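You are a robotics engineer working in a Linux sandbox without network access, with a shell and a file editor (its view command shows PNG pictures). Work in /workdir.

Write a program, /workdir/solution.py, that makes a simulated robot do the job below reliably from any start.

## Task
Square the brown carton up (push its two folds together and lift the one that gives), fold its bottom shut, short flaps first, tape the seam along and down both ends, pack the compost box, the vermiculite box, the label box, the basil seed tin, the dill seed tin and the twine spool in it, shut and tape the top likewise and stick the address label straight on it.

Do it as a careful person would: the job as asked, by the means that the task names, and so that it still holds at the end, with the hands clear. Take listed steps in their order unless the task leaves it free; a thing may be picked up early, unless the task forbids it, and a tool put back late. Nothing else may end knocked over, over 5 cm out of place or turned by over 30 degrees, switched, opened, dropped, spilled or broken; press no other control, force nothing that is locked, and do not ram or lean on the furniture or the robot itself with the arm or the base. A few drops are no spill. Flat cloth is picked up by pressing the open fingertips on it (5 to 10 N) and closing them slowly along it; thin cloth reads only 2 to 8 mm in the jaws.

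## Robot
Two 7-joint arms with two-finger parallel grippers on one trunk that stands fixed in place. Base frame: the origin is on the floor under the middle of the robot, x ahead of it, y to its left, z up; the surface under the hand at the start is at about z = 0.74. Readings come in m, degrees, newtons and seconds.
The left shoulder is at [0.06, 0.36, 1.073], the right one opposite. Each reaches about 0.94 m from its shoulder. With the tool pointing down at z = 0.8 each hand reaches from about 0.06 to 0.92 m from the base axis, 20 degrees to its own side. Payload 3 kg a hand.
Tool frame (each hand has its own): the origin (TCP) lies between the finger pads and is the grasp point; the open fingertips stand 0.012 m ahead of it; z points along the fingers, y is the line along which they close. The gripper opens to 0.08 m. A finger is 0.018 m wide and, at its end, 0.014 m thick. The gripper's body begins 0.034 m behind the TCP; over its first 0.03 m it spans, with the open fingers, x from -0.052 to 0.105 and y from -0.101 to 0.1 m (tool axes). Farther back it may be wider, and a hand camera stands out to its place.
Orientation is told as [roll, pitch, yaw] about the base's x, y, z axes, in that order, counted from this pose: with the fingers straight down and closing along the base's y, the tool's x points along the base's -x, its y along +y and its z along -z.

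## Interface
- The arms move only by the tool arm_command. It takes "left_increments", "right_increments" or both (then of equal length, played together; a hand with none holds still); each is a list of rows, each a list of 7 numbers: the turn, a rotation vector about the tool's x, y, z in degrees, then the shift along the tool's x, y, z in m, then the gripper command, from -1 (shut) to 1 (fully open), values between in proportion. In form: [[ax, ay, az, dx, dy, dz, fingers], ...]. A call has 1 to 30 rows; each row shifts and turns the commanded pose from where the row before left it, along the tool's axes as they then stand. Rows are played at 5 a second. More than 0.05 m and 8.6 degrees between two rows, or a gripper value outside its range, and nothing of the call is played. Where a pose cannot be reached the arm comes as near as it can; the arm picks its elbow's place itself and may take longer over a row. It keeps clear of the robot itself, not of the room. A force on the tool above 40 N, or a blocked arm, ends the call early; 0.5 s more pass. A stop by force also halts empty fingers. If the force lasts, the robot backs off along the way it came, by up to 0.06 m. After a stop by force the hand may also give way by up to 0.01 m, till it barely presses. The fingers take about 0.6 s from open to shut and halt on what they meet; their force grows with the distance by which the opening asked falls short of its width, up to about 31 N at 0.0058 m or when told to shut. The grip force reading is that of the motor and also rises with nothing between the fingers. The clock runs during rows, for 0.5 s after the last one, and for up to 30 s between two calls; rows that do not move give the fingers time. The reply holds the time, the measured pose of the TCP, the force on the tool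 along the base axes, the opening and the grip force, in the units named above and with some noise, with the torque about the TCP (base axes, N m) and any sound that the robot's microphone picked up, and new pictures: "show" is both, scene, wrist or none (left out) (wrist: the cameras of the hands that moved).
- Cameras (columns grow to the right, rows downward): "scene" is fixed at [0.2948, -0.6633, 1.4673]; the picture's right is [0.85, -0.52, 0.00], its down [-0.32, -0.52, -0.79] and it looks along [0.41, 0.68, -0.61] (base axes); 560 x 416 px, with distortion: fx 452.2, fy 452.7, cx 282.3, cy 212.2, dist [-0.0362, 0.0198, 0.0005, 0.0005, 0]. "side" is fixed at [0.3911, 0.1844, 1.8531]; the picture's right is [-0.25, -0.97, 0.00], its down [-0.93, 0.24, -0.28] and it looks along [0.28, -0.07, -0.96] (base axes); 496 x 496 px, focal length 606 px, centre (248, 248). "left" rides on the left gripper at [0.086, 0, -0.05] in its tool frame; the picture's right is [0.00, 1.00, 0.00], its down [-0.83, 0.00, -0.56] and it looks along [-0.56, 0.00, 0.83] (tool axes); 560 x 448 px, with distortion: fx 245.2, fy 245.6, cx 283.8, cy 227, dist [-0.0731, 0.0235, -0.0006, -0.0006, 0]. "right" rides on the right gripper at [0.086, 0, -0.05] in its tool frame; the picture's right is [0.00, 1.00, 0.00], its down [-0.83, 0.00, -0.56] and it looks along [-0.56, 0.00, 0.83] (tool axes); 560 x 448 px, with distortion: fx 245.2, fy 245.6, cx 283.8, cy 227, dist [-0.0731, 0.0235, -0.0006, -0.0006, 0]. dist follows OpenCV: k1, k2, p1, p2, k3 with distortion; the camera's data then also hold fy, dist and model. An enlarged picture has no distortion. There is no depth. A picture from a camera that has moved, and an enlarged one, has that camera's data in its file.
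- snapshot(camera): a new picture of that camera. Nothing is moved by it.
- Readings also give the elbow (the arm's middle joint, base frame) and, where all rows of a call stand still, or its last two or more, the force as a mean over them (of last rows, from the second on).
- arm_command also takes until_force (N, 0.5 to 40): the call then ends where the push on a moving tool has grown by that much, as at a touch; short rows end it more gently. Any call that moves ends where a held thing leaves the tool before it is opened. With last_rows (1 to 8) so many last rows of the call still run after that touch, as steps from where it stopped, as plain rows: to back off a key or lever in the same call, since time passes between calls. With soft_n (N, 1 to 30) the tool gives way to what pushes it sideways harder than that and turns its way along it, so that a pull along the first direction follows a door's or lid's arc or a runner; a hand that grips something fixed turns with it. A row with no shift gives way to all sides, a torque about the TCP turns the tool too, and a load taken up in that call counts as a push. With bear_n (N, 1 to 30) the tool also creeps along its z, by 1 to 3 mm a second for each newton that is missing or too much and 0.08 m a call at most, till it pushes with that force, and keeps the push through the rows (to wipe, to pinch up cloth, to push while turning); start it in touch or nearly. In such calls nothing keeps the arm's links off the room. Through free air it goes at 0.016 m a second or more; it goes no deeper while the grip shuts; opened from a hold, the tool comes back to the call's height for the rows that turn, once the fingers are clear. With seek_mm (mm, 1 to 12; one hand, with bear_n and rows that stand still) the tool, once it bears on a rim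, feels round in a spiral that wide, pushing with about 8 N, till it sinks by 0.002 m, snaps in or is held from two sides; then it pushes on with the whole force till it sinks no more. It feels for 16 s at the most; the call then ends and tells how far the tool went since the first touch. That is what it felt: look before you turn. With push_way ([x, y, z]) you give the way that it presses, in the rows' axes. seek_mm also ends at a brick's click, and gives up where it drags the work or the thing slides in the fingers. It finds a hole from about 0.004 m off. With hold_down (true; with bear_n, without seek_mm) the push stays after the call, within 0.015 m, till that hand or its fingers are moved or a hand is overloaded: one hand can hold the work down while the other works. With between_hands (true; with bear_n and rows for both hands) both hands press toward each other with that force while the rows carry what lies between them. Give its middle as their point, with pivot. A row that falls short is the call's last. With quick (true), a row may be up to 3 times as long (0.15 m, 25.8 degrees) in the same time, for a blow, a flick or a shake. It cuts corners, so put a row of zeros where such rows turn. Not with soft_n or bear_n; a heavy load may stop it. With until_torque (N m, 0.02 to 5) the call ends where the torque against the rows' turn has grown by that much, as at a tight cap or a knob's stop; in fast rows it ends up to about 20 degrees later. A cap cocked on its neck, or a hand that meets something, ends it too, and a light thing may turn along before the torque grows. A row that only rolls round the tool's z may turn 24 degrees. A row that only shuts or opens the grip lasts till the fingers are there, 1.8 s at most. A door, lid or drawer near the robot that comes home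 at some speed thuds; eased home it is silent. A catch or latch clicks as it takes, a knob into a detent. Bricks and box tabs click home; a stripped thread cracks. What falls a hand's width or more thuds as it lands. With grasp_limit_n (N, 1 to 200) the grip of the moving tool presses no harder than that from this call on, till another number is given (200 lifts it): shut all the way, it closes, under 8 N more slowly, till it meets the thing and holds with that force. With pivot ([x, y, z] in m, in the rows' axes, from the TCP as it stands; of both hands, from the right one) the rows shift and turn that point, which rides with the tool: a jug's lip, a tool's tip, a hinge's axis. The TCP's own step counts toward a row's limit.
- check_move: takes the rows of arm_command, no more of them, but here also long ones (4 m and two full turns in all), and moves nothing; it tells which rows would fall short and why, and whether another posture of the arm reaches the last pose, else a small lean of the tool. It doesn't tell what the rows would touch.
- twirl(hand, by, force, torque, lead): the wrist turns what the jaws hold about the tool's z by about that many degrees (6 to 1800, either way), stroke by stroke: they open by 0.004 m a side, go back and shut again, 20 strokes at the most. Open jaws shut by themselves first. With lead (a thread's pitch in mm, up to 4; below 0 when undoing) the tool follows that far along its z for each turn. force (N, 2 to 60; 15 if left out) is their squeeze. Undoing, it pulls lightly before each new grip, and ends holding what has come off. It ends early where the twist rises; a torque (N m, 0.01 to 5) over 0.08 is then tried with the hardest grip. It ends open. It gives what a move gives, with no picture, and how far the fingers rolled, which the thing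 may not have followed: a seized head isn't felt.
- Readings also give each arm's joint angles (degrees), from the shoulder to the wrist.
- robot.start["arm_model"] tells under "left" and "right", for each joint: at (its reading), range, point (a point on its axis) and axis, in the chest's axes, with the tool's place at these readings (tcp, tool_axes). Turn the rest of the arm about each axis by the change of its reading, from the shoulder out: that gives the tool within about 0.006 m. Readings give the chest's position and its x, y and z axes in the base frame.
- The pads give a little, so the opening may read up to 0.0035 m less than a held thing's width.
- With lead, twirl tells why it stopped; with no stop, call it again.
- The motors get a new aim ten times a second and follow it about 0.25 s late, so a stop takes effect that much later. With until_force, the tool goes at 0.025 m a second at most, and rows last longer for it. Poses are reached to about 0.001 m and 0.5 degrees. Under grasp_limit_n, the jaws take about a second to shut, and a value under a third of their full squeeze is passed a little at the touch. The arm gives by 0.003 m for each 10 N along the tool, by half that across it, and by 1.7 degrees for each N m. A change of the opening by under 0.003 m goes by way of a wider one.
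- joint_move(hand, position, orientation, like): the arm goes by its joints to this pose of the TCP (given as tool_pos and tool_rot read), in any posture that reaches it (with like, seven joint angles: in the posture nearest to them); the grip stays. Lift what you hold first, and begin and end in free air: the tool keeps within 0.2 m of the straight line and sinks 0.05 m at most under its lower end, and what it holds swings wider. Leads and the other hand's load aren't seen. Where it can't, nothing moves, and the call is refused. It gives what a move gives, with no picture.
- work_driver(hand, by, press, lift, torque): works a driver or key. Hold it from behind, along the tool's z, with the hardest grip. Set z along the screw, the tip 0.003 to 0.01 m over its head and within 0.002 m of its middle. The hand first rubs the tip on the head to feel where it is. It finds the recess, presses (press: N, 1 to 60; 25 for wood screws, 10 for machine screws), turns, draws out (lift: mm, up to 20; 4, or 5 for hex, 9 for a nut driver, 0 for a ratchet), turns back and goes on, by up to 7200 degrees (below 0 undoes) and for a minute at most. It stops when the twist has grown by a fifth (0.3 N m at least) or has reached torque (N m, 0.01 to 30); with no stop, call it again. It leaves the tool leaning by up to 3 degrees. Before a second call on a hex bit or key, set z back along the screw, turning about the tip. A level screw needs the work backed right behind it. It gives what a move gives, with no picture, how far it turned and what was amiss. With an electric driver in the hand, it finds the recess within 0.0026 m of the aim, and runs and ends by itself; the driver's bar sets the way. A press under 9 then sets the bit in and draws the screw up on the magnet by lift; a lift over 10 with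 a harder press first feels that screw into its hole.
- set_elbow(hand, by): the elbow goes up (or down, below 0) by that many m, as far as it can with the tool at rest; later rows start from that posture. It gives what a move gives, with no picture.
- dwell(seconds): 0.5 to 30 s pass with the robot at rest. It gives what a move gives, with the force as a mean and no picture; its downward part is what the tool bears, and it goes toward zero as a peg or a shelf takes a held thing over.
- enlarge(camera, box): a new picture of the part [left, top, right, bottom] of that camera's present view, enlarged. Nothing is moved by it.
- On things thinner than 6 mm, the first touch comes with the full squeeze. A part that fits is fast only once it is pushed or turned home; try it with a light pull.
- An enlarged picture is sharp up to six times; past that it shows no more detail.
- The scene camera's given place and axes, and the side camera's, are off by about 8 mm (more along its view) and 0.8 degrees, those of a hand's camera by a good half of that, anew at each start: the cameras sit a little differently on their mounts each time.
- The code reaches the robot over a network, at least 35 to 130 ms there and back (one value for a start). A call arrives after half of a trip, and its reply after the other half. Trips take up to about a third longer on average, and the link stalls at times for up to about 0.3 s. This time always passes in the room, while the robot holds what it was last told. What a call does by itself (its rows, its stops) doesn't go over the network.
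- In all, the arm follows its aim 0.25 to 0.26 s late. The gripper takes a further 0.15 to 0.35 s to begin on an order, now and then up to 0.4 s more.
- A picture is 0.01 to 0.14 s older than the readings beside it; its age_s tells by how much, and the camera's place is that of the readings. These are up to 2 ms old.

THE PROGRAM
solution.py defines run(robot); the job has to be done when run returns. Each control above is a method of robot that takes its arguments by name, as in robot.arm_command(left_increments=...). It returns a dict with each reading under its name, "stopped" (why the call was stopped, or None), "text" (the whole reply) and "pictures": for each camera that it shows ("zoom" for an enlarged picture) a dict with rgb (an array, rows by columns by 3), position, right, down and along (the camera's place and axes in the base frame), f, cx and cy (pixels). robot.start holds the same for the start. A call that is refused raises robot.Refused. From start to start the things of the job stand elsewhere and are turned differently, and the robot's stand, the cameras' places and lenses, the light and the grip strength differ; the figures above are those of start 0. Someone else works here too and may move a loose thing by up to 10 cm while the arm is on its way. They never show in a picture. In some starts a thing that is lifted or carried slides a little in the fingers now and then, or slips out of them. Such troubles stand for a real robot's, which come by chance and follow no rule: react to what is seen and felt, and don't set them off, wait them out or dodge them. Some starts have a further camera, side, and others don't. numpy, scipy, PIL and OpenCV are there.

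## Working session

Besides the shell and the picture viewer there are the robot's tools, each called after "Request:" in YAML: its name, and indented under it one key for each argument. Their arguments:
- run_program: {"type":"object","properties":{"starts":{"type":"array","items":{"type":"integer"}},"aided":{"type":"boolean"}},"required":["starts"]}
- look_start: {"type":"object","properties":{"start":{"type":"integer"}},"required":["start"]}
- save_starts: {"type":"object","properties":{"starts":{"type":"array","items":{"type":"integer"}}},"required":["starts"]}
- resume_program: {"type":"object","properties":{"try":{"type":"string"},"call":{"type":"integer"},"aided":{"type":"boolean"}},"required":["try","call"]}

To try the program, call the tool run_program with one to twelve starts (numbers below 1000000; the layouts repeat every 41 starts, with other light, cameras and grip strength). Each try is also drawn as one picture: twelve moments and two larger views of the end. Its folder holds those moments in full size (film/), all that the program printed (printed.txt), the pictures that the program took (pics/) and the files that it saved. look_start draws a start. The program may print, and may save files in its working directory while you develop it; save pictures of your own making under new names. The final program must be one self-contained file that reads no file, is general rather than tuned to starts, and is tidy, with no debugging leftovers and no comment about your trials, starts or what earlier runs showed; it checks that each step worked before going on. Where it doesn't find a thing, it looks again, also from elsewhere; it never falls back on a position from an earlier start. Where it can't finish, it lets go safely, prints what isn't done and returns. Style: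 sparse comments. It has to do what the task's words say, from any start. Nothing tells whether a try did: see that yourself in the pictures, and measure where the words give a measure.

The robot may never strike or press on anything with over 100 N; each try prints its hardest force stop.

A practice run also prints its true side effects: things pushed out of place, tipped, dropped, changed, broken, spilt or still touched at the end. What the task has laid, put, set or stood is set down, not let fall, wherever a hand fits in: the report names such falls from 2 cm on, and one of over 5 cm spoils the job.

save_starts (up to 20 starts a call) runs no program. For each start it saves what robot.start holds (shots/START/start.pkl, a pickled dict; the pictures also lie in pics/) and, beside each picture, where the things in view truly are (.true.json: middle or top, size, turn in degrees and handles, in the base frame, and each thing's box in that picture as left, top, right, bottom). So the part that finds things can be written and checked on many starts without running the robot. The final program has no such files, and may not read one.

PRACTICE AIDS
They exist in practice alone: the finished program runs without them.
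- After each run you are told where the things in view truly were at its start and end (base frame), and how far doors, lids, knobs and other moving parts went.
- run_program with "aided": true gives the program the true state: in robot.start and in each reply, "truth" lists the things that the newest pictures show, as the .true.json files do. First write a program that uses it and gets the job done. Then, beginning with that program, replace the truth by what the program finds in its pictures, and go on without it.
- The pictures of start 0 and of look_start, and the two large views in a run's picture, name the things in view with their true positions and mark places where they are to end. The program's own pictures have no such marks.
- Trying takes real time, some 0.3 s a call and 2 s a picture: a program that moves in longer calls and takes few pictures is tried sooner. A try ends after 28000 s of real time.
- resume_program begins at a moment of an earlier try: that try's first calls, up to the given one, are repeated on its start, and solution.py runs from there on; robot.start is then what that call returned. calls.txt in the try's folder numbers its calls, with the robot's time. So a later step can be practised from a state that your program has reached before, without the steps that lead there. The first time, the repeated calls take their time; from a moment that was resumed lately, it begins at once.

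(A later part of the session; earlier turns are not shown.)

Request:
run_program:
  starts: [13,2,25,36]
  aided: true

```text
start 13: the program ran to its end; ended at 927 s after 462 calls; force stops 0; side effects: label box was let fall 2 cm into its place; picture: runs/051_start13/film.png
truly, at the start (base frame, m): brown carton middle [0.529, 0.029, 0.742], turned 165.0 degrees; compost box middle [0.521, 0.379, 0.76], turned -53.0 degrees; brown carton inside top [0.54, 0.072, 0.818], turned 165.0 degrees; vermiculite box middle [0.542, 0.207, 0.758], turned -22.0 degrees; label box middle [0.819, 0.251, 0.75], turned 175.0 degrees; basil seed tin middle [0.69, 0.317, 0.752], turned -70.0 degrees; dill seed tin middle [0.689, 0.188, 0.752], turned 77.0 degrees; twine spool middle [0.763, 0.394, 0.76], turned 32.0 degrees; address label middle [0.769, -0.344, 0.815], turned -91.0 degrees; leaflet middle [0.856, -0.044, 0.873], turned -96.0 degrees; brown carton left top flap middle [0.536, -0.061, 0.748], turned to 0.0 degrees (shut 90.0, open 0.0); brown carton front top flap middle [0.506, -0.057, 0.742], turned to 0.0 degrees (shut 90.0, open 0.0); brown carton left wall middle [0.558, 0.021, 0.748], turned to 2.0 degrees (shut 90.0, open 0.0); label feeder middle [0.795, -0.344, 0.777], turned -91.0 degrees; brown carton back bottom flap middle [0.406, 0.153, 0.751], turned to 0.0 degrees (shut 90.0, open 0.0); brown carton left bottom flap middle [0.579, 0.104, 0.748], turned to 0.0 degrees (shut 90.0, open 0.0)
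truly, at the end (base frame, m): brown carton middle [0.392, -0.078, 0.792], turned 130.0 degrees; compost box middle [0.408, -0.006, 0.767], turned 130.0 degrees; brown carton inside top [0.451, -0.028, 0.748], turned 130.0 degrees; vermiculite box middle [0.468, -0.082, 0.765], turned 130.0 degrees; label box middle [0.455, 0.015, 0.757], turned 129.0 degrees; basil seed tin middle [0.411, -0.01, 0.8], turned 132.0 degrees; dill seed tin middle [0.442, -0.054, 0.795], turned 48.0 degrees; twine spool middle [0.502, -0.051, 0.767], turned 23.0 degrees; address label middle [0.427, -0.054, 0.845], turned 40.0 degrees; red tape gun middle [0.511, -0.381, 0.769], turned -101.0 degrees; label feeder middle [0.795, -0.344, 0.777], turned -91.0 degrees; teaspoon middle [0.59, -0.8, 0.857], turned -15.0 degrees; bowl of vermiculite middle [0.73, -0.8, 0.875], turned -90.0 degrees; plant mister trigger middle [0.926, -0.755, 1.03], turned to -0.0 degrees (shut 0.0, open 20.0)
truly, parts that move: brown carton left top flap turns from 90 (shut) to 0 (open) degrees: 0 at the start, 0 to 97.2 on the way, 89.7 at the end; brown carton front top flap turns from 90 (shut) to 0 (open) degrees: 0 at the start, -134 to 90 on the way, 89.9 at the end; brown carton left wall turns from 90 (shut) to 0 (open) degrees: 2 at the start, 2 to 89.8 on the way, 89.1 at the end; brown carton back bottom flap turns from 90 (shut) to 0 (open) degrees: 0 at the start, -69.1 to 90.3 on the way, 90 at the end; brown carton left bottom flap turns from 90 (shut) to 0 (open) degrees: 0 at the start, 0 to 144.3 on the way, 89.7 at the end; brown carton front bottom flap turns from 90 (shut) to 0 (open) degrees: 0 at the start, -69 to 90.3 on the way, 90 at the end; brown carton back wall turns from 90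 (shut) to 0 (open) degrees: 178 at the start, 47.4 to 178 on the way, 90.9 at the end; brown carton back top flap turns from 90 (shut) to 0 (open) degrees: 0 at the start, -132.3 to 90.1 on the way, 89.9 at the end

start 2: the program ran to its end; ended at 964 s after 461 calls; force stops 1, the hardest at 40 N; side effects: label box was let fall 2 cm into its place; picture: runs/051_start2/film.png
truly, at the start (base frame, m): compost box middle [0.655, 0.235, 0.76], turned 57.0 degrees; brown carton inside top [0.494, 0.093, 0.818], turned 166.0 degrees; vermiculite box middle [0.541, 0.36, 0.758], turned 131.0 degrees; label box middle [0.881, 0.339, 0.75], turned -25.0 degrees; basil seed tin middle [0.734, 0.428, 0.752], turned 38.0 degrees; dill seed tin middle [0.559, 0.236, 0.752], turned 54.0 degrees; twine spool middle [0.753, 0.067, 0.76], turned -113.0 degrees; address label middle [0.776, -0.302, 0.815], turned -78.0 degrees; brown carton left top flap middle [0.493, -0.04, 0.748], turned to 0.0 degrees (shut 90.0, open 0.0); brown carton front top flap middle [0.462, -0.036, 0.742], turned to 0.0 degrees (shut 90.0, open 0.0); brown carton back bottom flap middle [0.36, 0.172, 0.751], turned to 0.0 degrees (shut 90.0, open 0.0); brown carton left wall middle [0.513, 0.043, 0.748], turned to 2.0 degrees (shut 90.0, open 0.0); brown carton back top flap middle [0.317, 0.0, 0.751], turned to 0.0 degrees (shut 90.0, open 0.0); brown carton front bottom flap middle [0.505, 0.136, 0.742], turned to 0.0 degrees (shut 90.0, open 0.0); brown carton left bottom flap middle [0.533, 0.125, 0.748], turned to 0.0 degrees (shut 90.0, open 0.0); brown carton back wall middle [0.338, 0.086, 0.751], turned to 178.0 degrees (shut 90.0, open 0.0)
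truly, at the end (base frame, m): brown carton middle [0.397, -0.077, 0.792], turned 129.0 degrees; compost box middle [0.417, -0.007, 0.767], turned 127.0 degrees; brown carton inside top [0.457, -0.029, 0.748], turned 129.0 degrees; vermiculite box middle [0.467, -0.082, 0.765], turned 125.0 degrees; label box middle [0.465, 0.012, 0.757], turned -50.0 degrees; basil seed tin middle [0.418, -0.012, 0.8], turned -143.0 degrees; dill seed tin middle [0.45, -0.056, 0.797], turned 76.0 degrees; twine spool middle [0.511, -0.054, 0.767], turned -94.0 degrees; address label middle [0.432, -0.053, 0.845], turned 38.0 degrees; red tape gun middle [0.586, -0.394, 0.769], turned -72.0 degrees; teaspoon middle [0.64, -0.75, 0.857], turned -15.0 degrees; label feeder middle [0.802, -0.296, 0.777], turned -78.0 degrees; bowl of vermiculite middle [0.78, -0.75, 0.875], turned -90.0 degrees
truly, parts that move: brown carton left top flap turns from 90 (shut) to 0 (open) degrees: 0 at the start, -1.5 to 95.8 on the way, 89.8 at the end; brown carton front top flap turns from 90 (shut) to 0 (open) degrees: 0 at the start, -133.7 to 90.3 on the way, 90.1 at the end; brown carton back bottom flap turns from 90 (shut) to 0 (open) degrees: 0 at the start, -68.7 to 90.3 on the way, 90 at the end; brown carton left wall turns from 90 (shut) to 0 (open) degrees: 2 at the start, 2 to 90.5 on the way, 89.5 at the end; brown carton back top flap turns from 90 (shut) to 0 (open) degrees: 0 at the start, -131.2 to 90.3 on the way, 90.1 at the end; brown carton front bottom flap turns from 90 (shut) to 0 (open) degrees: 0 at the start, -68.8 to 90.3 on the way, 90 at the end; brown carton left bottom flap turns from 90 (shut) to 0 (open) degrees: 0 at the start, 0 to 142 on the way, 89.7 at the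 end; brown carton back wall turns from 90 (shut) to 0 (open) degrees: 178 at the start, 47.5 to 178 on the way, 90.5 at the end
Trouble: stopped in row 2 (left hand): the force on the tool passed its limit at 40 N (the readings are from after the stop).

start 25: the program ran to its end; ended at 914 s after 446 calls; force stops 0; side effects: none; picture: runs/051_start25/film.png
truly, at the start (base frame, m): brown carton middle [0.549, -0.033, 0.742], turned -113.0 degrees; compost box middle [0.474, 0.202, 0.76], turned -2.0 degrees; brown carton inside top [0.508, -0.016, 0.818], turned -113.0 degrees; vermiculite box middle [0.453, 0.327, 0.758], turned 60.0 degrees; label box middle [0.649, 0.181, 0.75], turned -85.0 degrees; basil seed tin middle [0.624, 0.419, 0.752], turned -139.0 degrees; dill seed tin middle [0.606, 0.329, 0.752], turned -87.0 degrees; twine spool middle [0.768, 0.32, 0.76], turned 78.0 degrees; address label middle [0.83, -0.364, 0.815], turned -91.0 degrees; brown carton left wall middle [0.561, -0.006, 0.748], turned to 2.0 degrees (shut 90.0, open 0.0); brown carton back wall middle [0.49, -0.171, 0.751], turned to 178.0 degrees (shut 90.0, open 0.0); brown carton front top flap middle [0.631, -0.068, 0.742], turned to 0.0 degrees (shut 90.0, open 0.0); brown carton left top flap middle [0.639, -0.039, 0.748], turned to 0.0 degrees (shut 90.0, open 0.0); brown carton back top flap middle [0.571, -0.206, 0.751], turned to 0.0 degrees (shut 90.0, open 0.0); brown carton front bottom flap middle [0.467, 0.002, 0.742], turned to 0.0 degrees (shut 90.0, open 0.0); brown carton left bottom flap middle [0.483, 0.028, 0.748], turned to 0.0 degrees (shut 90.0, open 0.0)
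truly, at the end (base frame, m): brown carton middle [0.519, 0.012, 0.792], turned -54.0 degrees; compost box middle [0.414, -0.008, 0.767], turned 126.0 degrees; brown carton inside top [0.457, -0.033, 0.748], turned -54.0 degrees; vermiculite box middle [0.469, -0.092, 0.765], turned 123.0 degrees; label box middle [0.467, 0.006, 0.757], turned -53.0 degrees; basil seed tin middle [0.42, -0.013, 0.8], turned 47.0 degrees; dill seed tin middle [0.447, -0.057, 0.794], turned -100.0 degrees; twine spool middle [0.51, -0.061, 0.767], turned 71.0 degrees; address label middle [0.486, -0.017, 0.845], turned 36.0 degrees; red tape gun middle [0.45, -0.427, 0.769], turned -65.0 degrees; label feeder middle [0.856, -0.364, 0.777], turned -91.0 degrees; teaspoon middle [0.59, -0.8, 0.857], turned -15.0 degrees; bowl of vermiculite middle [0.73, -0.8, 0.875], turned -90.0 degrees
truly, parts that move: brown carton left wall turns from 90 (shut) to 0 (open) degrees: 2 at the start, 2 to 92 on the way, 88.6 at the end; brown carton back wall turns from 90 (shut) to 0 (open) degrees: 178 at the start, 47.9 to 178 on the way, 91.4 at the end; brown carton front top flap turns from 90 (shut) to 0 (open) degrees: 0 at the start, -132.3 to 90.1 on the way, 90 at the end; brown carton left top flap turns from 90 (shut) to 0 (open) degrees: 0 at the start, -0.3 to 95.4 on the way, 89.7 at the end; brown carton back top flap turns from 90 (shut) to 0 (open) degrees: 0 at the start, -133.3 to 90.1 on the way, 89.8 at the end; brown carton front bottom flap turns from 90 (shut) to 0 (open) degrees: 0 at the start, -68.9 to 90.3 on the way, 90 at the end; brown carton left bottom flap turns from 90 (shut) to 0 (open) degrees: 0 at the start, 0 to 147.7 on the way, 89.7 at the end; brown carton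 right wall turns from 90 (shut) to 0 (open) degrees: 2 at the start, 2 to 132.1 on the way, 88.6 at the end

start 36: the program ran to its end; ended at 237 s after 134 calls; force stops 1, the hardest at 40 N; side effects: none; picture: runs/051_start36/film.png
truly, at the start (base frame, m): brown carton middle [0.579, 0.011, 0.742], turned -91.0 degrees; compost box middle [0.576, 0.266, 0.76], turned 117.0 degrees; brown carton inside top [0.534, 0.011, 0.819], turned -91.0 degrees; vermiculite box middle [0.708, 0.287, 0.758], turned 29.0 degrees; label box middle [0.658, 0.168, 0.75], turned 164.0 degrees; basil seed tin middle [0.609, 0.416, 0.752], turned 93.0 degrees; dill seed tin middle [0.535, 0.398, 0.752], turned 176.0 degrees; twine spool middle [0.822, 0.332, 0.76], turned -165.0 degrees; address label middle [0.811, -0.299, 0.815], turned -99.0 degrees; brown carton back wall middle [0.577, -0.139, 0.751], turned to 178.0 degrees (shut 90.0, open 0.0); brown carton back bottom flap middle [0.489, -0.138, 0.751], turned to 0.1 degrees (shut 90.0, open 0.0); brown carton back top flap middle [0.666, -0.14, 0.751], turned to 0.0 degrees (shut 90.0, open 0.0); brown carton left wall middle [0.579, 0.041, 0.749], turned to 2.0 degrees (shut 90.0, open 0.0); brown carton front bottom flap middle [0.49, 0.012, 0.742], turned to 0.0 degrees (shut 90.0, open 0.0); brown carton left bottom flap middle [0.494, 0.042, 0.749], turned to 0.0 degrees (shut 90.0, open 0.0); brown carton front top flap middle [0.668, 0.01, 0.742], turned to 0.0 degrees (shut 90.0, open 0.0)
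truly, at the end (base frame, m): brown carton middle [0.422, 0.163, 0.742], turned -74.0 degrees; compost box middle [0.576, 0.266, 0.76], turned 117.0 degrees; brown carton inside top [0.379, 0.151, 0.818], turned -74.0 degrees; vermiculite box middle [0.708, 0.287, 0.758], turned 29.0 degrees; label box middle [0.687, 0.169, 0.75], turned 164.0 degrees; basil seed tin middle [0.609, 0.416, 0.752], turned 93.0 degrees; dill seed tin middle [0.535, 0.398, 0.752], turned 176.0 degrees; twine spool middle [0.822, 0.332, 0.76], turned -165.0 degrees; address label middle [0.811, -0.299, 0.815], turned -99.0 degrees; brown carton back bottom flap middle [0.371, 0.017, 0.826], turned to 0.1 degrees (shut 90.0, open 0.0); brown carton back wall middle [0.457, 0.041, 0.826], turned to 147.6 degrees (shut 90.0, open 0.0); brown carton left top flap middle [0.492, 0.228, 0.785], turned to 0.1 degrees (shut 90.0, open 0.0); brown carton left wall middle [0.41, 0.204, 0.785], turned to 32.4 degrees (shut 90.0, open 0.0); brown carton right bottom flap middle [0.387, -0.023, 0.782], turned to 0.3 degrees (shut 90.0, open 0.0); brown carton right wall middle [0.469, 0.0, 0.782], turned to 32.4 degrees (shut 90.0, open 0.0); brown carton back top flap middle [0.542, 0.066, 0.826], turned to 0.0 degrees (shut 90.0, open 0.0)
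truly, parts that move: brown carton back wall turns from 90 (shut) to 0 (open) degrees: 178 at the start, 93.9 to 178 on the way, 147.6 at the end; brown carton back bottom flap turns from 90 (shut) to 0 (open) degrees: 0.1 at the start, 0.1 to 0.1 on the way, 0.1 at the end; brown carton back top flap turns from 90 (shut) to 0 (open) degrees: 0 at the start, 0 to 0 on the way, 0 at the end; brown carton left wall turns from 90 (shut) to 0 (open) degrees: 2 at the start, 2 to 86.1 on the way, 32.4 at the end; brown carton front bottom flap turns from 90 (shut) to 0 (open) degrees: 0 at the start, 0 to 0.1 on the way, 0.1 at the end; brown carton left bottom flap turns from 90 (shut) to 0 (open) degrees: 0 at the start, 0 to 0.1 on the way, 0.1 at the end; brown carton front top flap turns from 90 (shut) to 0 (open) degrees: 0 at the start, -0.1 to 0 on the way, -0.1 at the end; brown carton right wall turns from 90 (shut) to 0 (open) degrees: 2 at the start, 2 to 86.1 on the way, 32.4 at the end
Trouble: stopped in row 4 (left hand): the force on the tool passed its limit at 40 N (the readings are from after the stop).
Trouble: the carton is not as it should be.
Trouble: the carton is not as it should be.
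Trouble: the carton is not as it should be.
Trouble: the carton is not as it should be.
FAILED square the carton RuntimeError('too many troubles')
```

View /workdir/runs/051_start13/film.png

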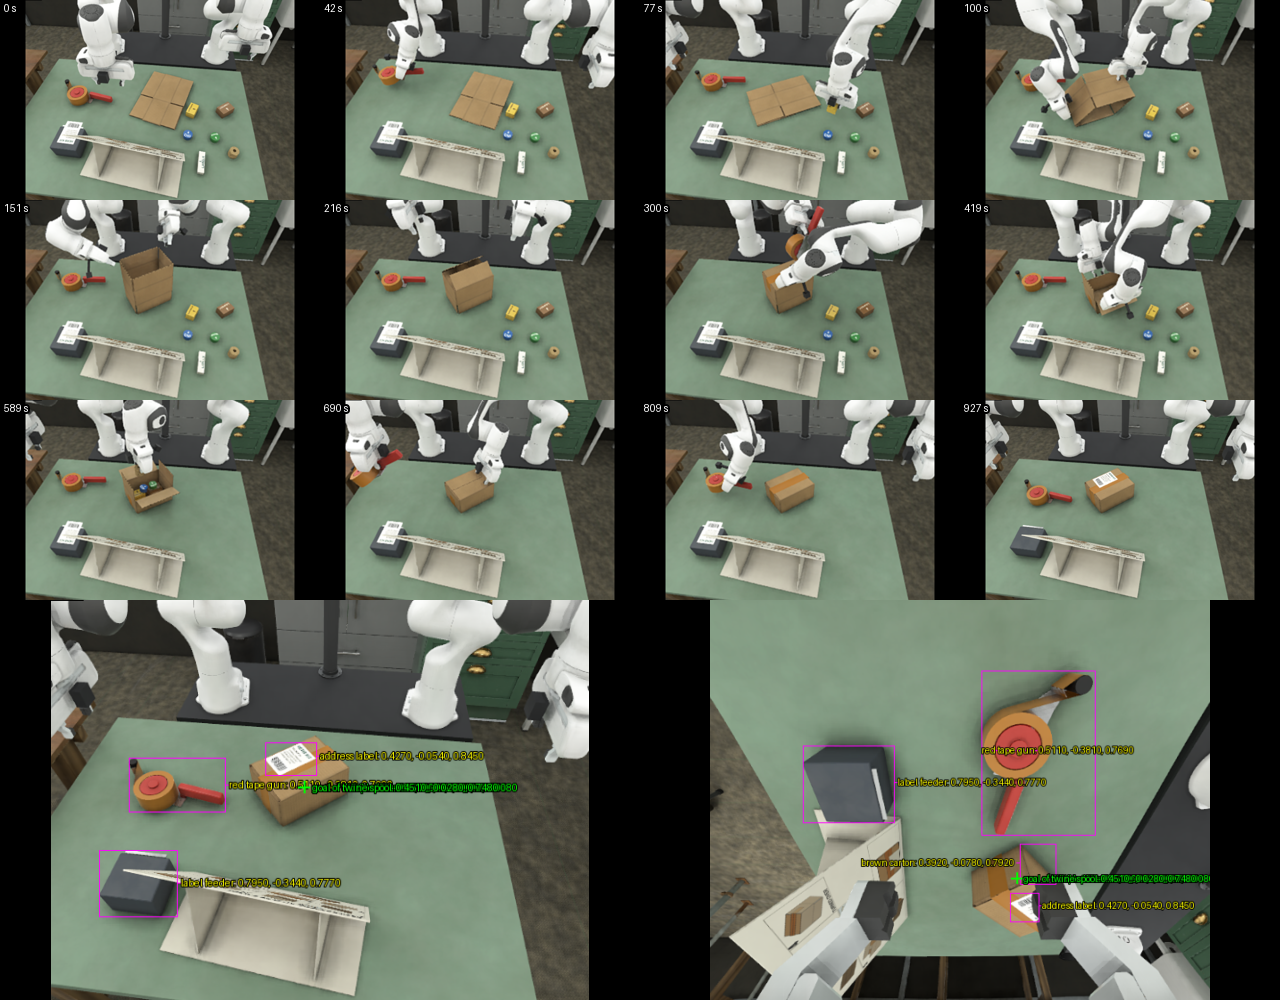

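```bash
cd /workdir; cat tmp/mall.txt | cut -c1-150; grep -h "tape shows\|=====\|>>>" runs/051_start{13,2,25}/log.txt | cut -c1-150 | grep -v ===; grep -c REFUSED runs/051_start*/log.txt; grep -c "other arm" runs/051_start*/log.txt
```

```text
["18 FAILED square the carton no hand gets at the tape gun ['square_up:1455', 'bring_flat:1390', 'clear_zones:1359', 'put_aside:1316', 'draw_out:1338'
["38 FAILED square the carton no hand gets at the dill seed tin ['square_up:1455', 'bring_flat:1390', 'clear_zones:1359', 'put_aside:1316', 'draw_out:
35 done; times 903 1008
seal:1645>shut_top:1636 arms close fing/body 35 (0.048, '0') 0,2,3,4,5,6
stick_label:1828 arms close w6/body 31 (0.049, '0') 0,3,4,5,6,7
seal:1645>shut_top:1639 arms close w6/w6 1 (0.047, '4') 4
shut_top:1638>hold_flaps:1592 arms close w6/w6 1 (0.048, '4') 4
bring_flat:1386>approach:1221 arms close w6/w7 3 (0.037, '35') 4,12,35
bring_flat:1387>drag:1323 arms close w6/w7 2 (0.039, '35') 4,35
bring_flat:1387>drag:1326 arms close w6/w7 1 (0.042, '35') 35
bring_flat:1387>drag:1328 arms close w6/w7 1 (0.042, '35') 35
shut_bottom:1577>fold_pair:1567 arms close w6/w7 35 (0.037, '0') 0,2,3,4,5,6
bring_flat:1386>approach:1221 arms close w7/fore 1 (0.01, '29') 29
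bring_flat:1387>drag:1323 arms close w7/fore 1 (0.013, '29') 29
bring_flat:1387>drag:1326 arms close w7/fore 1 (0.021, '29') 29
bring_flat:1387>drag:1328 arms close w7/fore 1 (0.019, '29') 29
bring_flat:1386>approach:1221 arms close w7/w6 5 (0.027, '9') 2,9,13,18,29
bring_flat:1387>drag:1323 arms close w7/w6 3 (0.041, '9') 9,13,18
bring_flat:1387>drag:1326 arms close w7/w6 2 (0.041, '9') 9,13
bring_flat:1387>drag:1328 arms close w7/w6 3 (0.03, '29') 9,13,29
shut_top:1608>fold_pair:1567 arms close w7/w6 1 (0.049, '4') 4
shut_top:1608>fold_pair:1569 arms close w7/w6 2 (0.048, '4') 4,15
pack_one:1779>take:1236 left ARM near carton 1 (-0.015, '29') 29
pack_one:1779>take:1237 left ARM near carton 1 (-0.015, '29') 29
open_flat:1449>rest:1106 left REFUSED 1 (-0.071, '27') 27
take:1232>approach:1221 left hand near carton 1 (0.003, '13') 13
put_aside:1318>set_down:1281 left hand near leaflet 1 (0.003, '30') 30
square_up:1456>open_flat:1421 left hand near leaflet 1 (-0.004, '7') 7
open_flat:1449>rest:1104 left margin j4 3 (4.317, '6') 6,11,26
square_up:1456>open_flat:1447 left margin j4 2 (4.61, '6') 6,26
stand_up:1517>tumble:1495 left margin j4 10 (1.285, '11') 6,7,11,14,20,21
stand_up:1517>tumble:1497 left margin j4 5 (1.808, '11') 6,11,14,26,37
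turn_over:1526>tumble:1510 left margin j4 1 (4.555, '15') 15
open_flat:1449>rest:1104 left wrist spin 5 (-110.142, '20') 7,20,21,34,39
pack_one:1779>take:1236 left wrist spin 1 (-107.206, '22') 22
pack_one:1779>take:1237 left wrist spin 1 (-107.206, '22') 22
pack_one:1779>take:1243 left wrist spin 1 (-103.765, '22') 22
square_up:1456>open_flat:1446 left wrist spin 6 (-140.842, '20') 7,11,20,21,34,39
square_up:1456>open_flat:1447 left wrist spin 6 (-140.149, '20') 7,11,20,21,34,39
stand_up:1517>tumble:1497 left wrist spin 16 (-148.907, '0') 0,5,7,8,15,16
stand_up:1517>tumble:1500 left wrist spin 16 (-148.223, '0') 0,5,7,8,15,16
stand_up:1517>tumble:1508 left wrist spin 11 (-135.168, '27') 0,5,8,15,16,17
pack_one:1779>take:1236 right ARM near carton 2 (-0.018, '28') 10,28
pack_one:1779>take:1237 right ARM near carton 2 (-0.018, '28') 10,28
take:1232>approach:1221 right hand near carton 1 (0.001, '36') 36
put_aside:1318>set_down:1281 right hand near leaflet 1 (0.002, '11') 11
seal:1658>set_down:1276 right margin j4 1 (4.507, '40') 40
seal:1658>set_down:1286 right margin j4 1 (4.053, '40') 40
seal:1659>rest:1104 right margin j4 2 (1.617, '40') 13,40
shut_bottom:1573>splay:1546 right margin j4 32 (4.667, '0') 0,2,3,5,6,8
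shut_bottom:1573>splay:1547 right margin j4 32 (4.667, '0') 0,2,3,5,6,8
stick_label:1815>peel_label:1805 right margin j6 3 (1.644, '34') 2,15,34
stick_label:1815>peel_label:1806 right margin j6 3 (2.781, '34') 2,15,34
seal:1649>take:1236 right wrist spin 2 (-103.481, '24') 17,24
stand_up:1517>tumble:1495 right wrist spin 4 (-110.292, '15') 3,12,15,23
stand_up:1517>tumble:1497 right wrist spin 1 (-120.007, '15') 15
stick_label:1815>peel_label:1803 right wrist spin 8 (-133.987, '28') 20,21,27,28,30,32
stick_label:1815>peel_label:1805 right wrist spin 11 (-141.296, '28') 0,5,8,20,21,26
stick_label:1815>peel_label:1806 right wrist spin 9 (-140.519, '28') 5,20,21,26,27,28
stick_label:1815>peel_label:1807 right wrist spin 7 (-138.238, '28') 20,21,27,28,32,36
stick_label:1815>peel_label:1809 right wrist spin 8 (-137.41, '28') 17,20,21,27,28,32
stick_label:1828 right wrist spin 2 (-108.965, '28') 17,28
    tape shows True [0.4399999976158142, 0.44999998807907104, 0.44999998807907104, 0.44999998807907104, 0.47999998927116394, 0.47999998927116394, 0.46
    tape shows True [0.38999998569488525, 0.3700000047683716, 0.38999998569488525, 0.38999998569488525, 0.41999998688697815, 0.4300000071525574, 0.439
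  >>> Trouble: stopped in row 2 (left hand): the force on the tool passed its limit at 40 N (the readings are from after the stop).
    tape shows True [0.46000000834465027, 0.4399999976158142, 0.44999998807907104, 0.4399999976158142, 0.44999998807907104, 0.4699999988079071, 0.4699
    tape shows True [0.38999998569488525, 0.3799999952316284, 0.38999998569488525, 0.4000000059604645, 0.41999998688697815, 0.4399999976158142, 0.4499
    tape shows True [0.36000001430511475, 0.38999998569488525, 0.4000000059604645, 0.41999998688697815, 0.4699999988079071, 0.49000000953674316, 0.469
    tape shows True [0.41999998688697815, 0.3700000047683716, 0.4000000059604645, 0.41999998688697815, 0.44999998807907104, 0.4699999988079071, 0.4699
runs/051_start13/log.txt:3
runs/051_start2/log.txt:6
runs/051_start25/log.txt:12
runs/051_start36/log.txt:0
runs/051_start13/log.txt:0
runs/051_start2/log.txt:0
runs/051_start25/log.txt:0
runs/051_start36/log.txt:0
```

```bash
cd /workdir; cat tools/pv.py | head -20; grep -n PIC runs/051_start13/log.txt | tail -12 | cut -c1-110; grep -B14 -A3 ">>> Trouble: stopped" runs/051_start36/log.txt | cut -c1-260; grep -B4 -A3 ">>> Trouble: stopped" runs/051_start2/log.txt | cut -c1-260
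```

```text
"""pv.py RUN cols scale n.. : program pictures by call number (n or n:x0,y0,x1,y1)"""
import sys,pickle,glob,cv2,numpy as np
pics=pickle.load(open(glob.glob(f'/workdir/runs/{sys.argv[1]}')[0]+'/pics.pkl','rb'))[0]; D={p[0]:p[2]['rgb'] for p in pics}
if len(sys.argv)==2: print([(p[0],p[1][0]) for p in pics]); sys.exit()
cols,sc=int(sys.argv[2]),float(sys.argv[3]); ims=[]
for a in sys.argv[4:]:
    n,*b=a.split(':'); im=D[int(n)]
    if b: x0,y0,x1,y1=map(int,b[0].split(',')); im=im[y0:y1,x0:x1]
    im=cv2.resize(im,None,fx=sc,fy=sc,interpolation=cv2.INTER_CUBIC if sc>1 else cv2.INTER_AREA); cv2.putText(im,n,(4,16),0,.5,(255,255,0),1); ims.append(im)
H,W=max(i.shape[0] for i in ims),max(i.shape[1] for i in ims); S=np.zeros((H*-(-len(ims)//cols),W*cols,3),np.uint8)
for k,i in enumerate(ims): S[k//cols*H:k//cols*H+i.shape[0],k%cols*W:k%cols*W+i.shape[1]]=i
cv2.imwrite('/workdir/tmp/a.png',S[...,::-1])
512:391 attempt:1880><lambda>:1851>seal:1658>set_down:1278>check_seat:1261 PIC right
519:396 attempt:1880><lambda>:1851>seal:1658>set_down:1287 PIC right
523:399 attempt:1880><lambda>:1851>seal:1660>measure:1185 PIC left
524:400 attempt:1880><lambda>:1851>seal:1660>measure:1185 PIC right
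537:409 attempt:1880>stick_label:1815>peel_label:1803 PIC right
544:415 attempt:1880>stick_label:1816>measure:1185 PIC left
568:438 attempt:1880>stick_label:1843>measure:1185 PIC left
569:439 attempt:1880>stick_label:1843>measure:1185 PIC right
578:445 attempt:1880>put_back:1367>take:1232>approach:1221 PIC right
583:449 attempt:1880>put_back:1367>take:1242 PIC right
587:452 attempt:1880>put_back:1368>set_down:1278>check_seat:1261 PIC right
594:457 attempt:1880>put_back:1368>set_down:1287 PIC right
    follow label box True [0.6871, 0.1684, 164.0489] [1.0, 1.0] err(mm,deg) [0.1, -0.6] 0.0 tilt 0 age 0 
59 92.4 attempt:1880>square_up:1456>open_flat:1421>travel:402 |l [0.426,0.132,0.783] F[-0.2,-0.5,1.0] g0.060 q[7,20,20,152,-10,5,-40] |r [0.519,-0.241,0.795] F[-0.6,-0.2,1.2] g0.040 q[20,22,-7,137,48,31,-44]
60 93.6 attempt:1880>square_up:1456>open_flat:1423 |l [0.427,0.131,0.763] F[0.0,0.5,-0.3] g0.060 q[11,24,16,150,-12,2,-39] |r [0.519,-0.241,0.766] F[-0.8,0.3,0.3] g0.040 q[20,27,-7,135,53,30,-49]
61 95.5 attempt:1880>square_up:1456>open_flat:1425>touch:334 |l [0.426,0.13,0.754] F[-0.2,0.0,-0.4] g0.060 q[12,26,14,150,-12,0,-39] 
      ! ["stopped in row 7 (left hand): the force on the tool changed by as much as was asked; the commanded pose now lies on the row's line, as far along as the tool got"]
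62 96.8 attempt:1880>square_up:1456>open_flat:1425>touch:334 |r [0.519,-0.241,0.763] F[-0.7,-0.1,1.3] g0.040 q[20,27,-7,135,53,29,-49] 
      ! ["stopped in row 3 (right hand): the force on the tool changed by as much as was asked; the commanded pose now lies on the row's line, as far along as the tool got"]
63 97.8 attempt:1880>square_up:1456>open_flat:1430 |l [0.429,0.12,0.754] F[0.3,-0.8,0.5] g0.060 q[13,26,14,148,-12,1,-38] |r [0.519,-0.241,0.767] F[0.4,1.0,-0.2] g0.040 q[20,26,-7,135,53,30,-49]
64 99.5 attempt:1880>square_up:1456>open_flat:1431>touch:334 |r [0.516,-0.224,0.767] F[0.1,-1.3,0.9] g0.040 q[22,26,-6,135,53,29,-48] 
      ! ["stopped in row 2 (right hand): the force on the tool changed by as much as was asked; the commanded pose now lies on the row's line, as far along as the tool got"]
65 101.4 attempt:1880>square_up:1456>open_flat:1446 |l [0.427,0.125,0.754] F[-3.1,9.1,2.8] g0.060 q[13,26,14,149,-12,1,-39] |r [0.513,-0.217,0.788] F[2.2,-10.2,0.6] g0.042 q[23,23,-7,137,50,30,-43]
66 104.4 attempt:1880>square_up:1456>open_flat:1446 |l [0.427,0.124,0.754] F[-1.2,4.8,-0.1] g0.060 q[2,29,22,151,-14,-6,-42] |r [0.506,-0.192,0.856] F[0.2,-3.5,0.7] g0.041 q[27,12,-9,140,41,34,-32]
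67 105.6 attempt:1880>square_up:1456>open_flat:1446 |l [0.427,0.126,0.754] F[-1.1,2.8,-1.8] g0.060 q[-3,31,25,152,-16,-10,-43] |r [0.504,-0.185,0.866] F[1.3,-3.0,0.7] g0.040 q[27,10,-9,140,40,35,-29] 
      ! ['stopped in row 4 (left hand): the force on the tool passed its limit at 40 N (the readings are from after the stop); the commanded pose is now the measured one']
  >>> Trouble: stopped in row 4 (left hand): the force on the tool passed its limit at 40 N (the readings are from after the stop).
68 107.4 attempt:1877>let_go:1860 |l [0.428,0.124,0.855] F[0.6,-0.6,0.2] g0.060 q[-43,18,66,156,-14,6,-42]
69 109.2 attempt:1877>let_go:1860 |r [0.504,-0.184,0.965] F[0.9,-0.2,0.7] g0.040 q[27,-3,-10,140,28,46,-17]
70 112.4 attempt:1877>let_go:1871>rest:1104>travel:402 |l [0.6,0.458,1.08] F[0.6,0.3,-0.8] g0.060 q[-95,28,94,116,-30,70,-79] |r [0.601,-0.456,1.082] F[-0.5,-0.1,0.5] g0.040 q[14,0,-24,117,0,63,-100]
    follow flat carton True [0.4116, 0.068, 166.1202] [0.75, 0.61] err(mm,deg) [0.3, -0.2] 0.1 tilt 0 age 0 
23 33.9 attempt:1880>square_up:1455>bring_flat:1387>drag:1323 |l [0.296,0.097,0.775] F[0.3,0.2,0.1] g0.060 q[14,17,23,158,-48,9,69] |r [0.528,0.041,0.778] F[0.3,0.6,-1.2] g0.060 q[30,39,11,111,-12,32,-118]
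24 35.3 attempt:1880>square_up:1455>bring_flat:1387>drag:1326>touch:334 |l [0.297,0.097,0.762] F[-0.6,0.3,0.5] g0.060 q[18,20,17,157,-53,7,74] 
      ! ['stopped in row 2 (left hand): the force on the tool passed its limit at 40 N (the readings are from after the stop); the commanded pose is now the measured one']
  >>> Trouble: stopped in row 2 (left hand): the force on the tool passed its limit at 40 N (the readings are from after the stop).
25 37.1 attempt:1877>let_go:1860 |l [0.297,0.097,0.861] F[0.0,0.2,0.4] g0.060 q[-2,-9,55,164,21,23,20]
26 39.0 attempt:1877>let_go:1860 |r [0.527,0.042,0.876] F[-0.3,-0.6,0.6] g0.060 q[27,27,14,112,-10,42,-119]
27 43.4 attempt:1877>let_go:1871>rest:1104>travel:402 |l [0.605,0.455,1.08] F[-0.3,0.0,0.3] g0.060 q[-12,0,3,117,0,63,-100] |r [0.6,-0.456,1.079] F[0.3,0.5,-0.1] g0.060 q[-2,0,-8,117,0,63,-100]
```

View /workdir/runs/051_start36/film.png

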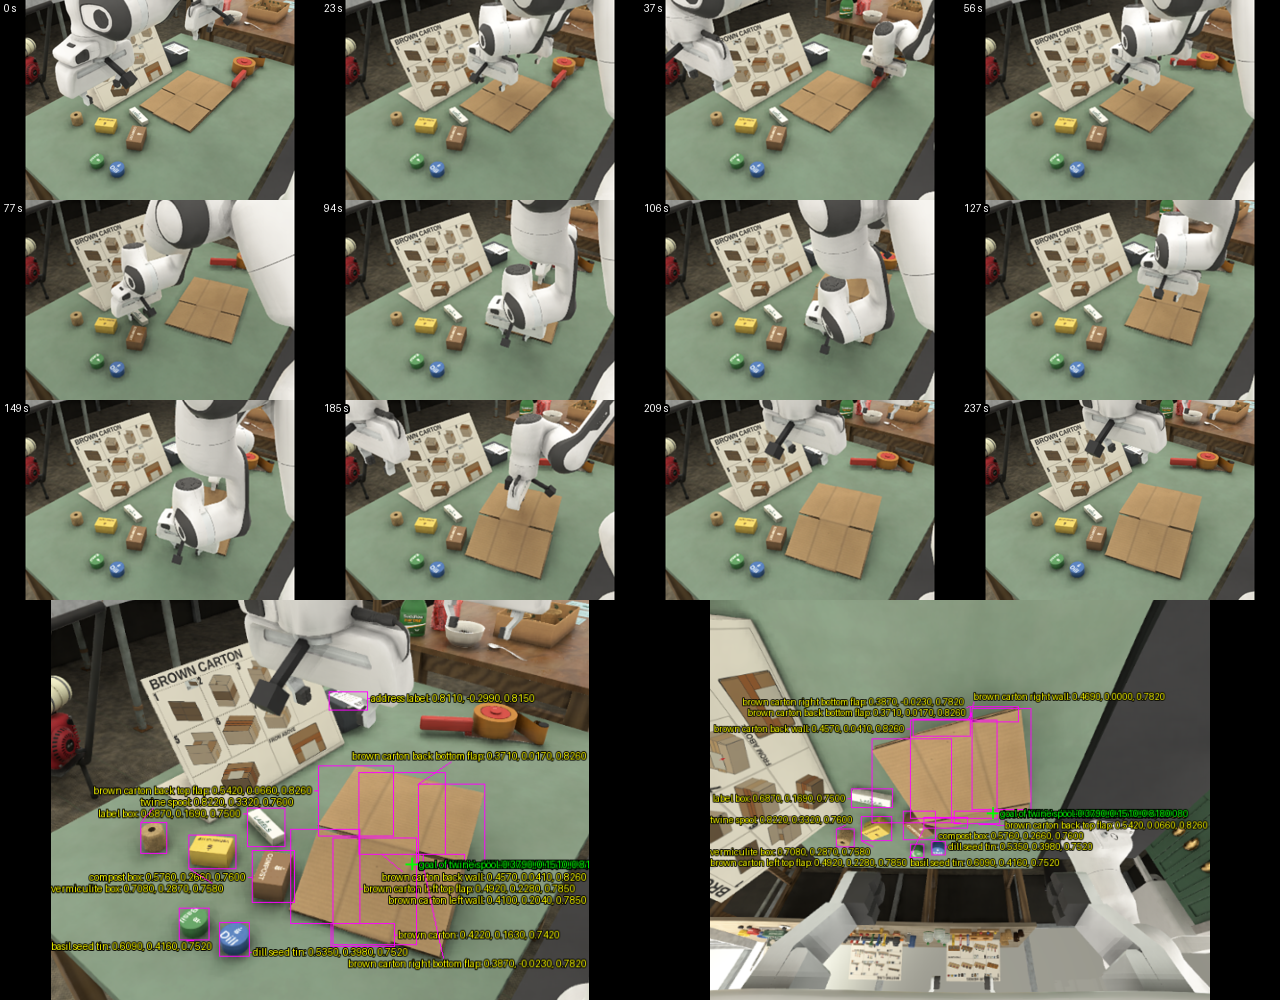

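```bash
cd /workdir; grep -A62 ">>> Trouble: stopped" runs/051_start36/log.txt | tail -57 | grep -v '^      ! .*as was asked' | sed 's/attempt:18..>//; s/ q\[[^]]*\]//g' | cut -c1-190 | head -48; grep REFUSED runs/051_start{13,2,25}/log.txt | sed 's/attempt:18..>//' | cut -c10-130
```

```text
72 116.9 let_go:1871>rest:1106>unwind:423>joint_move:407 |l [0.602,0.456,1.12] F[0.1,-0.1,0.0] g0.060
73 118.3 let_go:1871>rest:1106>unwind:423>joint_move:407 |r [0.602,-0.456,1.12] F[-0.2,0.5,0.8] g0.040
74 123.1 square_up:1455>bring_flat:1386>approach:1221>travel:402 |l [0.445,0.048,0.874] F[1.2,0.4,0.0] g0.060 |r [0.505,-0.185,0.873] F[1.1,0.2,0.1] g0.060
75 square_up:1455>bring_flat:1386>approach:1221 PIC left
76 square_up:1455>bring_flat:1386>approach:1221 PIC right
    follow flat carton False [0.4765, -0.0686, 284.0755] [0.24, 0.09] err(mm,deg) [3.4, -7.8] 0.1 tilt 0 age 0 
    find flat carton False [0.4765, -0.0686, 284.0755] [0.24, 0.09] err(mm,deg) [3.4, -7.8] 0.1 tilt 0 age 0 
77 126.6 flat:1386>approach:1221>locate:1176>make_way:1116>rest:1104>travel:402 |r [0.601,-0.456,1.081] F[-0.7,1.3,0.1] g0.060
78 128.0 ach:1221>locate:1176>make_way:1116>rest:1106>unwind:423>joint_move:407 |r [0.602,-0.456,1.12] F[-0.3,0.0,-0.6] g0.060
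79 130.3 80>square_up:1455>bring_flat:1386>approach:1221>locate:1177>travel:402 |l [0.449,-0.04,1.084] F[0.1,-0.5,0.6] g0.080
80 square_up:1455>bring_flat:1386>approach:1221>locate:1177 PIC left
    follow flat carton False [0.4765, -0.0686, 284.0755] [0.07, 0.07] err(mm,deg) [3.4, -7.8] 0.1 tilt 0 age 0 
    find flat carton True [0.4713, -0.0775, 282.3474] [0.75, 0.43] err(mm,deg) [-1.9, -16.7] -1.7 tilt 0 age 0 
81 133.4 square_up:1455>bring_flat:1386>approach:1225>travel:402 |l [0.444,0.048,0.874] F[0.1,0.1,0.0] g0.060 |r [0.505,-0.187,0.872] F[0.3,0.3,0.5] g0.060
82 134.6 square_up:1455>bring_flat:1387>drag:1323 |l [0.441,0.04,0.777] F[-0.1,1.2,0.4] g0.060 |r [0.498,-0.196,0.777] F[0.0,0.2,0.7] g0.060
83 136.1 square_up:1455>bring_flat:1387>drag:1326>touch:334 |l [0.445,0.04,0.763] F[0.3,1.5,1.1] g0.060 
84 137.5 square_up:1455>bring_flat:1387>drag:1326>touch:334 |r [0.498,-0.196,0.765] F[-0.3,0.4,1.4] g0.060 
85 140.6 square_up:1455>bring_flat:1387>drag:1328 |l [0.439,0.096,0.762] F[0.3,-0.5,5.2] g0.060 |r [0.5,-0.137,0.765] F[0.0,-3.3,5.5] g0.060
86 142.0 square_up:1455>bring_flat:1387>drag:1329 |l [0.439,0.098,0.871] F[-0.3,-0.2,-0.3] g0.060 |r [0.5,-0.136,0.871] F[0.1,-0.1,-0.7] g0.060
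87 square_up:1455>bring_flat:1387>drag:1331 PIC left
88 square_up:1455>bring_flat:1387>drag:1331 PIC right
    follow flat carton True [0.4704, -0.0033, 285.3166] [0.94, 0.93] err(mm,deg) [-0.0, 0.2] 0.3 tilt 0 age 0 
89 146.1 square_up:1456>open_flat:1421>travel:402 |l [0.416,0.193,0.785] F[0.6,0.4,0.6] g0.060 |r [0.517,-0.174,0.798] F[-0.4,-0.7,1.0] g0.040
90 147.2 square_up:1456>open_flat:1423 |l [0.416,0.193,0.763] F[0.1,0.0,-0.2] g0.060 |r [0.516,-0.174,0.767] F[0.4,-0.2,-0.5] g0.040
91 149.0 square_up:1456>open_flat:1425>touch:334 |l [0.416,0.193,0.754] F[-0.4,0.8,-0.1] g0.060 
92 150.4 square_up:1456>open_flat:1425>touch:334 |r [0.516,-0.175,0.763] F[-0.3,0.4,-0.3] g0.040 
93 151.4 square_up:1456>open_flat:1430 |l [0.42,0.183,0.755] F[-0.9,-0.2,0.7] g0.060 |r [0.517,-0.176,0.767] F[-0.8,-0.2,0.4] g0.040
94 153.1 square_up:1456>open_flat:1431>touch:334 |r [0.513,-0.159,0.767] F[0.6,-0.2,0.8] g0.040 
95 155.1 square_up:1456>open_flat:1446 |l [0.418,0.188,0.755] F[-3.4,8.6,2.4] g0.060 |r [0.512,-0.151,0.788] F[3.3,-9.5,1.5] g0.042
96 158.0 square_up:1456>open_flat:1446 |l [0.419,0.188,0.755] F[-1.1,2.2,-0.7] g0.060 |r [0.502,-0.125,0.857] F[0.9,-3.5,1.0] g0.041
97 160.6 square_up:1456>open_flat:1446 |l [0.418,0.188,0.756] F[-1.3,2.2,-1.3] g0.060 |r [0.491,-0.078,0.892] F[0.3,-3.6,1.9] g0.040
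98 164.4 square_up:1456>open_flat:1446 |l [0.414,0.206,0.757] F[-0.8,1.1,-0.7] g0.060 |r [0.472,-0.011,0.908] F[2.1,-3.2,7.1] g0.040
99 165.8 square_up:1456>open_flat:1447 |l [0.405,0.238,0.875] F[0.9,0.1,-0.6] g0.060
100 168.7 square_up:1456>open_flat:1449>rest:1104>travel:402 |l [0.602,0.455,1.079] F[-0.3,0.3,0.4] g0.060
101 170.2 square_up:1456>open_flat:1449>rest:1106>unwind:420 |l [0.603,0.455,1.079] F[0.0,0.3,0.6] g0.060 
      ! ['left hand out of reach, approached as far as the arm can: row 1']
102 173.4 1880>square_up:1456>open_flat:1449>rest:1106>unwind:423>joint_move:407 |l [0.602,0.456,1.121] F[0.2,-0.2,0.5] g0.060
103 176.9 square_up:1456>open_flat:1450>overbend:1471 |r [0.446,0.084,0.87] F[-0.7,0.3,-0.7] g0.040
104 184.5 square_up:1456>open_flat:1450>overbend:1472>wait:342 |l [0.602,0.456,1.121] F[0.2,0.0,-0.7] g0.060 |r [0.446,0.084,0.87] F[0.0,-0.3,-0.6] g0.040
105 188.5 square_up:1456>open_flat:1450>overbend:1473 |r [0.473,-0.015,0.904] F[-0.8,-0.6,-0.3] g0.040
106 189.7 square_up:1456>open_flat:1450>overbend:1474 |r [0.474,-0.018,0.914] F[-0.3,0.6,-0.1] g0.040
107 190.6 square_up:1456>open_flat:1450>overbend:1475 |r [0.484,-0.056,0.964] F[0.2,-0.1,-0.3] g0.040
108 193.8 square_up:1458>measure:1185>travel:402 |l [0.451,0.27,1.118] F[0.0,0.4,0.3] g0.080 |r [0.451,-0.125,1.118] F[-0.1,-0.1,-0.7] g0.080
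109 square_up:1458>measure:1185 PIC left
110 square_up:1458>measure:1185 PIC right
    follow carton False [0.4501, 0.0723, -74.6834, 0.0, 0.0, 0.0, 0.0, 0.0] [0.04, 0.04] err(mm,deg) [28.1, -90.7] -0.7 tilt 0 age 0 bbf=0 btf=0 bw=148 ltf=0 lw=32 rbf=0 rw=32
    find carton False [0.4501, 0.0723, -74.6834, 0.0, 0.0, 0.0, 0.0, 0.0] [0.04, 0.04] err(mm,deg) [28.1, -90.7] -0.7 tilt 0 age 0 bbf=0 btf=0 bw=148 ltf=0 lw=32 rbf=0 rw=32
    follow carton False [0.4501, 0.0723, -74.6834, 0.0, 0.0, 0.0, -73.0, -73.0] [0.04, 0.04] err(mm,deg) [28.1, -90.7] -0.7 tilt 0 age 0 bbf=0 btf=0 bw=148 ltf=0 lw=32 rbf=0 rw=32
start13/log.txt:   REFUSED ><lambda>:1851>seal:1653>tape:1684>rest:1106>unwind:423>joint_move:407 joint_move it found no 
start13/log.txt:   REFUSED ttempt:1880><lambda>:1851>seal:1653>tape:1687>steer:363>joint_move:407 joint_move it found no 
start13/log.txt:   REFUSED pt:1880><lambda>:1851>seal:1658>set_down:1274>steer:363>joint_move:407 joint_move it found no 
start2/log.txt:   REFUSED ><lambda>:1849>seal:1653>tape:1684>rest:1106>unwind:423>joint_move:407 joint_move it found no w
start2/log.txt:   REFUSED ><lambda>:1851>seal:1653>tape:1684>rest:1106>unwind:423>joint_move:407 joint_move it found no w
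start2/log.txt:   REFUSED ttempt:1880><lambda>:1851>seal:1653>tape:1687>steer:363>joint_move:407 joint_move it found no w
start2/log.txt:   REFUSED ttempt:1880><lambda>:1851>seal:1653>tape:1687>steer:363>joint_move:407 joint_move it found no w
start2/log.txt:   REFUSED ttempt:1880><lambda>:1851>seal:1653>tape:1687>steer:363>joint_move:407 joint_move it found no w
start2/log.txt:   REFUSED ttempt:1880><lambda>:1851>seal:1653>tape:1687>steer:363>joint_move:407 joint_move it found no w
start25/log.txt:   REFUSED ><lambda>:1849>seal:1653>tape:1684>rest:1106>unwind:423>joint_move:407 joint_move it found no 
start25/log.txt:   REFUSED ><lambda>:1851>seal:1653>tape:1684>rest:1106>unwind:423>joint_move:407 joint_move it found no 
start25/log.txt:   REFUSED ttempt:1880><lambda>:1851>seal:1653>tape:1687>steer:363>joint_move:407 joint_move it found no 
start25/log.txt:   REFUSED ttempt:1880><lambda>:1851>seal:1653>tape:1687>steer:363>joint_move:407 joint_move it found no 
start25/log.txt:   REFUSED ttempt:1880><lambda>:1851>seal:1653>tape:1687>steer:363>joint_move:407 joint_move it found no 
start25/log.txt:   REFUSED ttempt:1880><lambda>:1851>seal:1653>tape:1687>steer:363>joint_move:407 joint_move it found no 
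start25/log.txt:   REFUSED ttempt:1880><lambda>:1851>seal:1653>tape:1687>steer:363>joint_move:407 joint_move it found no 
start25/log.txt:   REFUSED ttempt:1880><lambda>:1851>seal:1653>tape:1687>steer:363>joint_move:407 joint_move it found no 
start25/log.txt:   REFUSED ttempt:1880><lambda>:1851>seal:1653>tape:1687>steer:363>joint_move:407 joint_move it found no 
start25/log.txt:   REFUSED ttempt:1880><lambda>:1851>seal:1653>tape:1687>steer:363>joint_move:407 joint_move it found no 
start25/log.txt:   REFUSED ttempt:1880><lambda>:1851>seal:1653>tape:1687>steer:363>joint_move:407 joint_move it found no 
start25/log.txt:   REFUSED ttempt:1880><lambda>:1851>seal:1653>tape:1687>steer:363>joint_move:407 joint_move it found no 
```

```bash
cd /workdir; python3 tools/pv.py 051_start13 3 1.3 399:130,60,430,330 400:130,60,430,330 409:130,100,430,370 438:130,60,430,330 439:130,60,430,330 415:130,60,430,330
```

```text
(no output)
```

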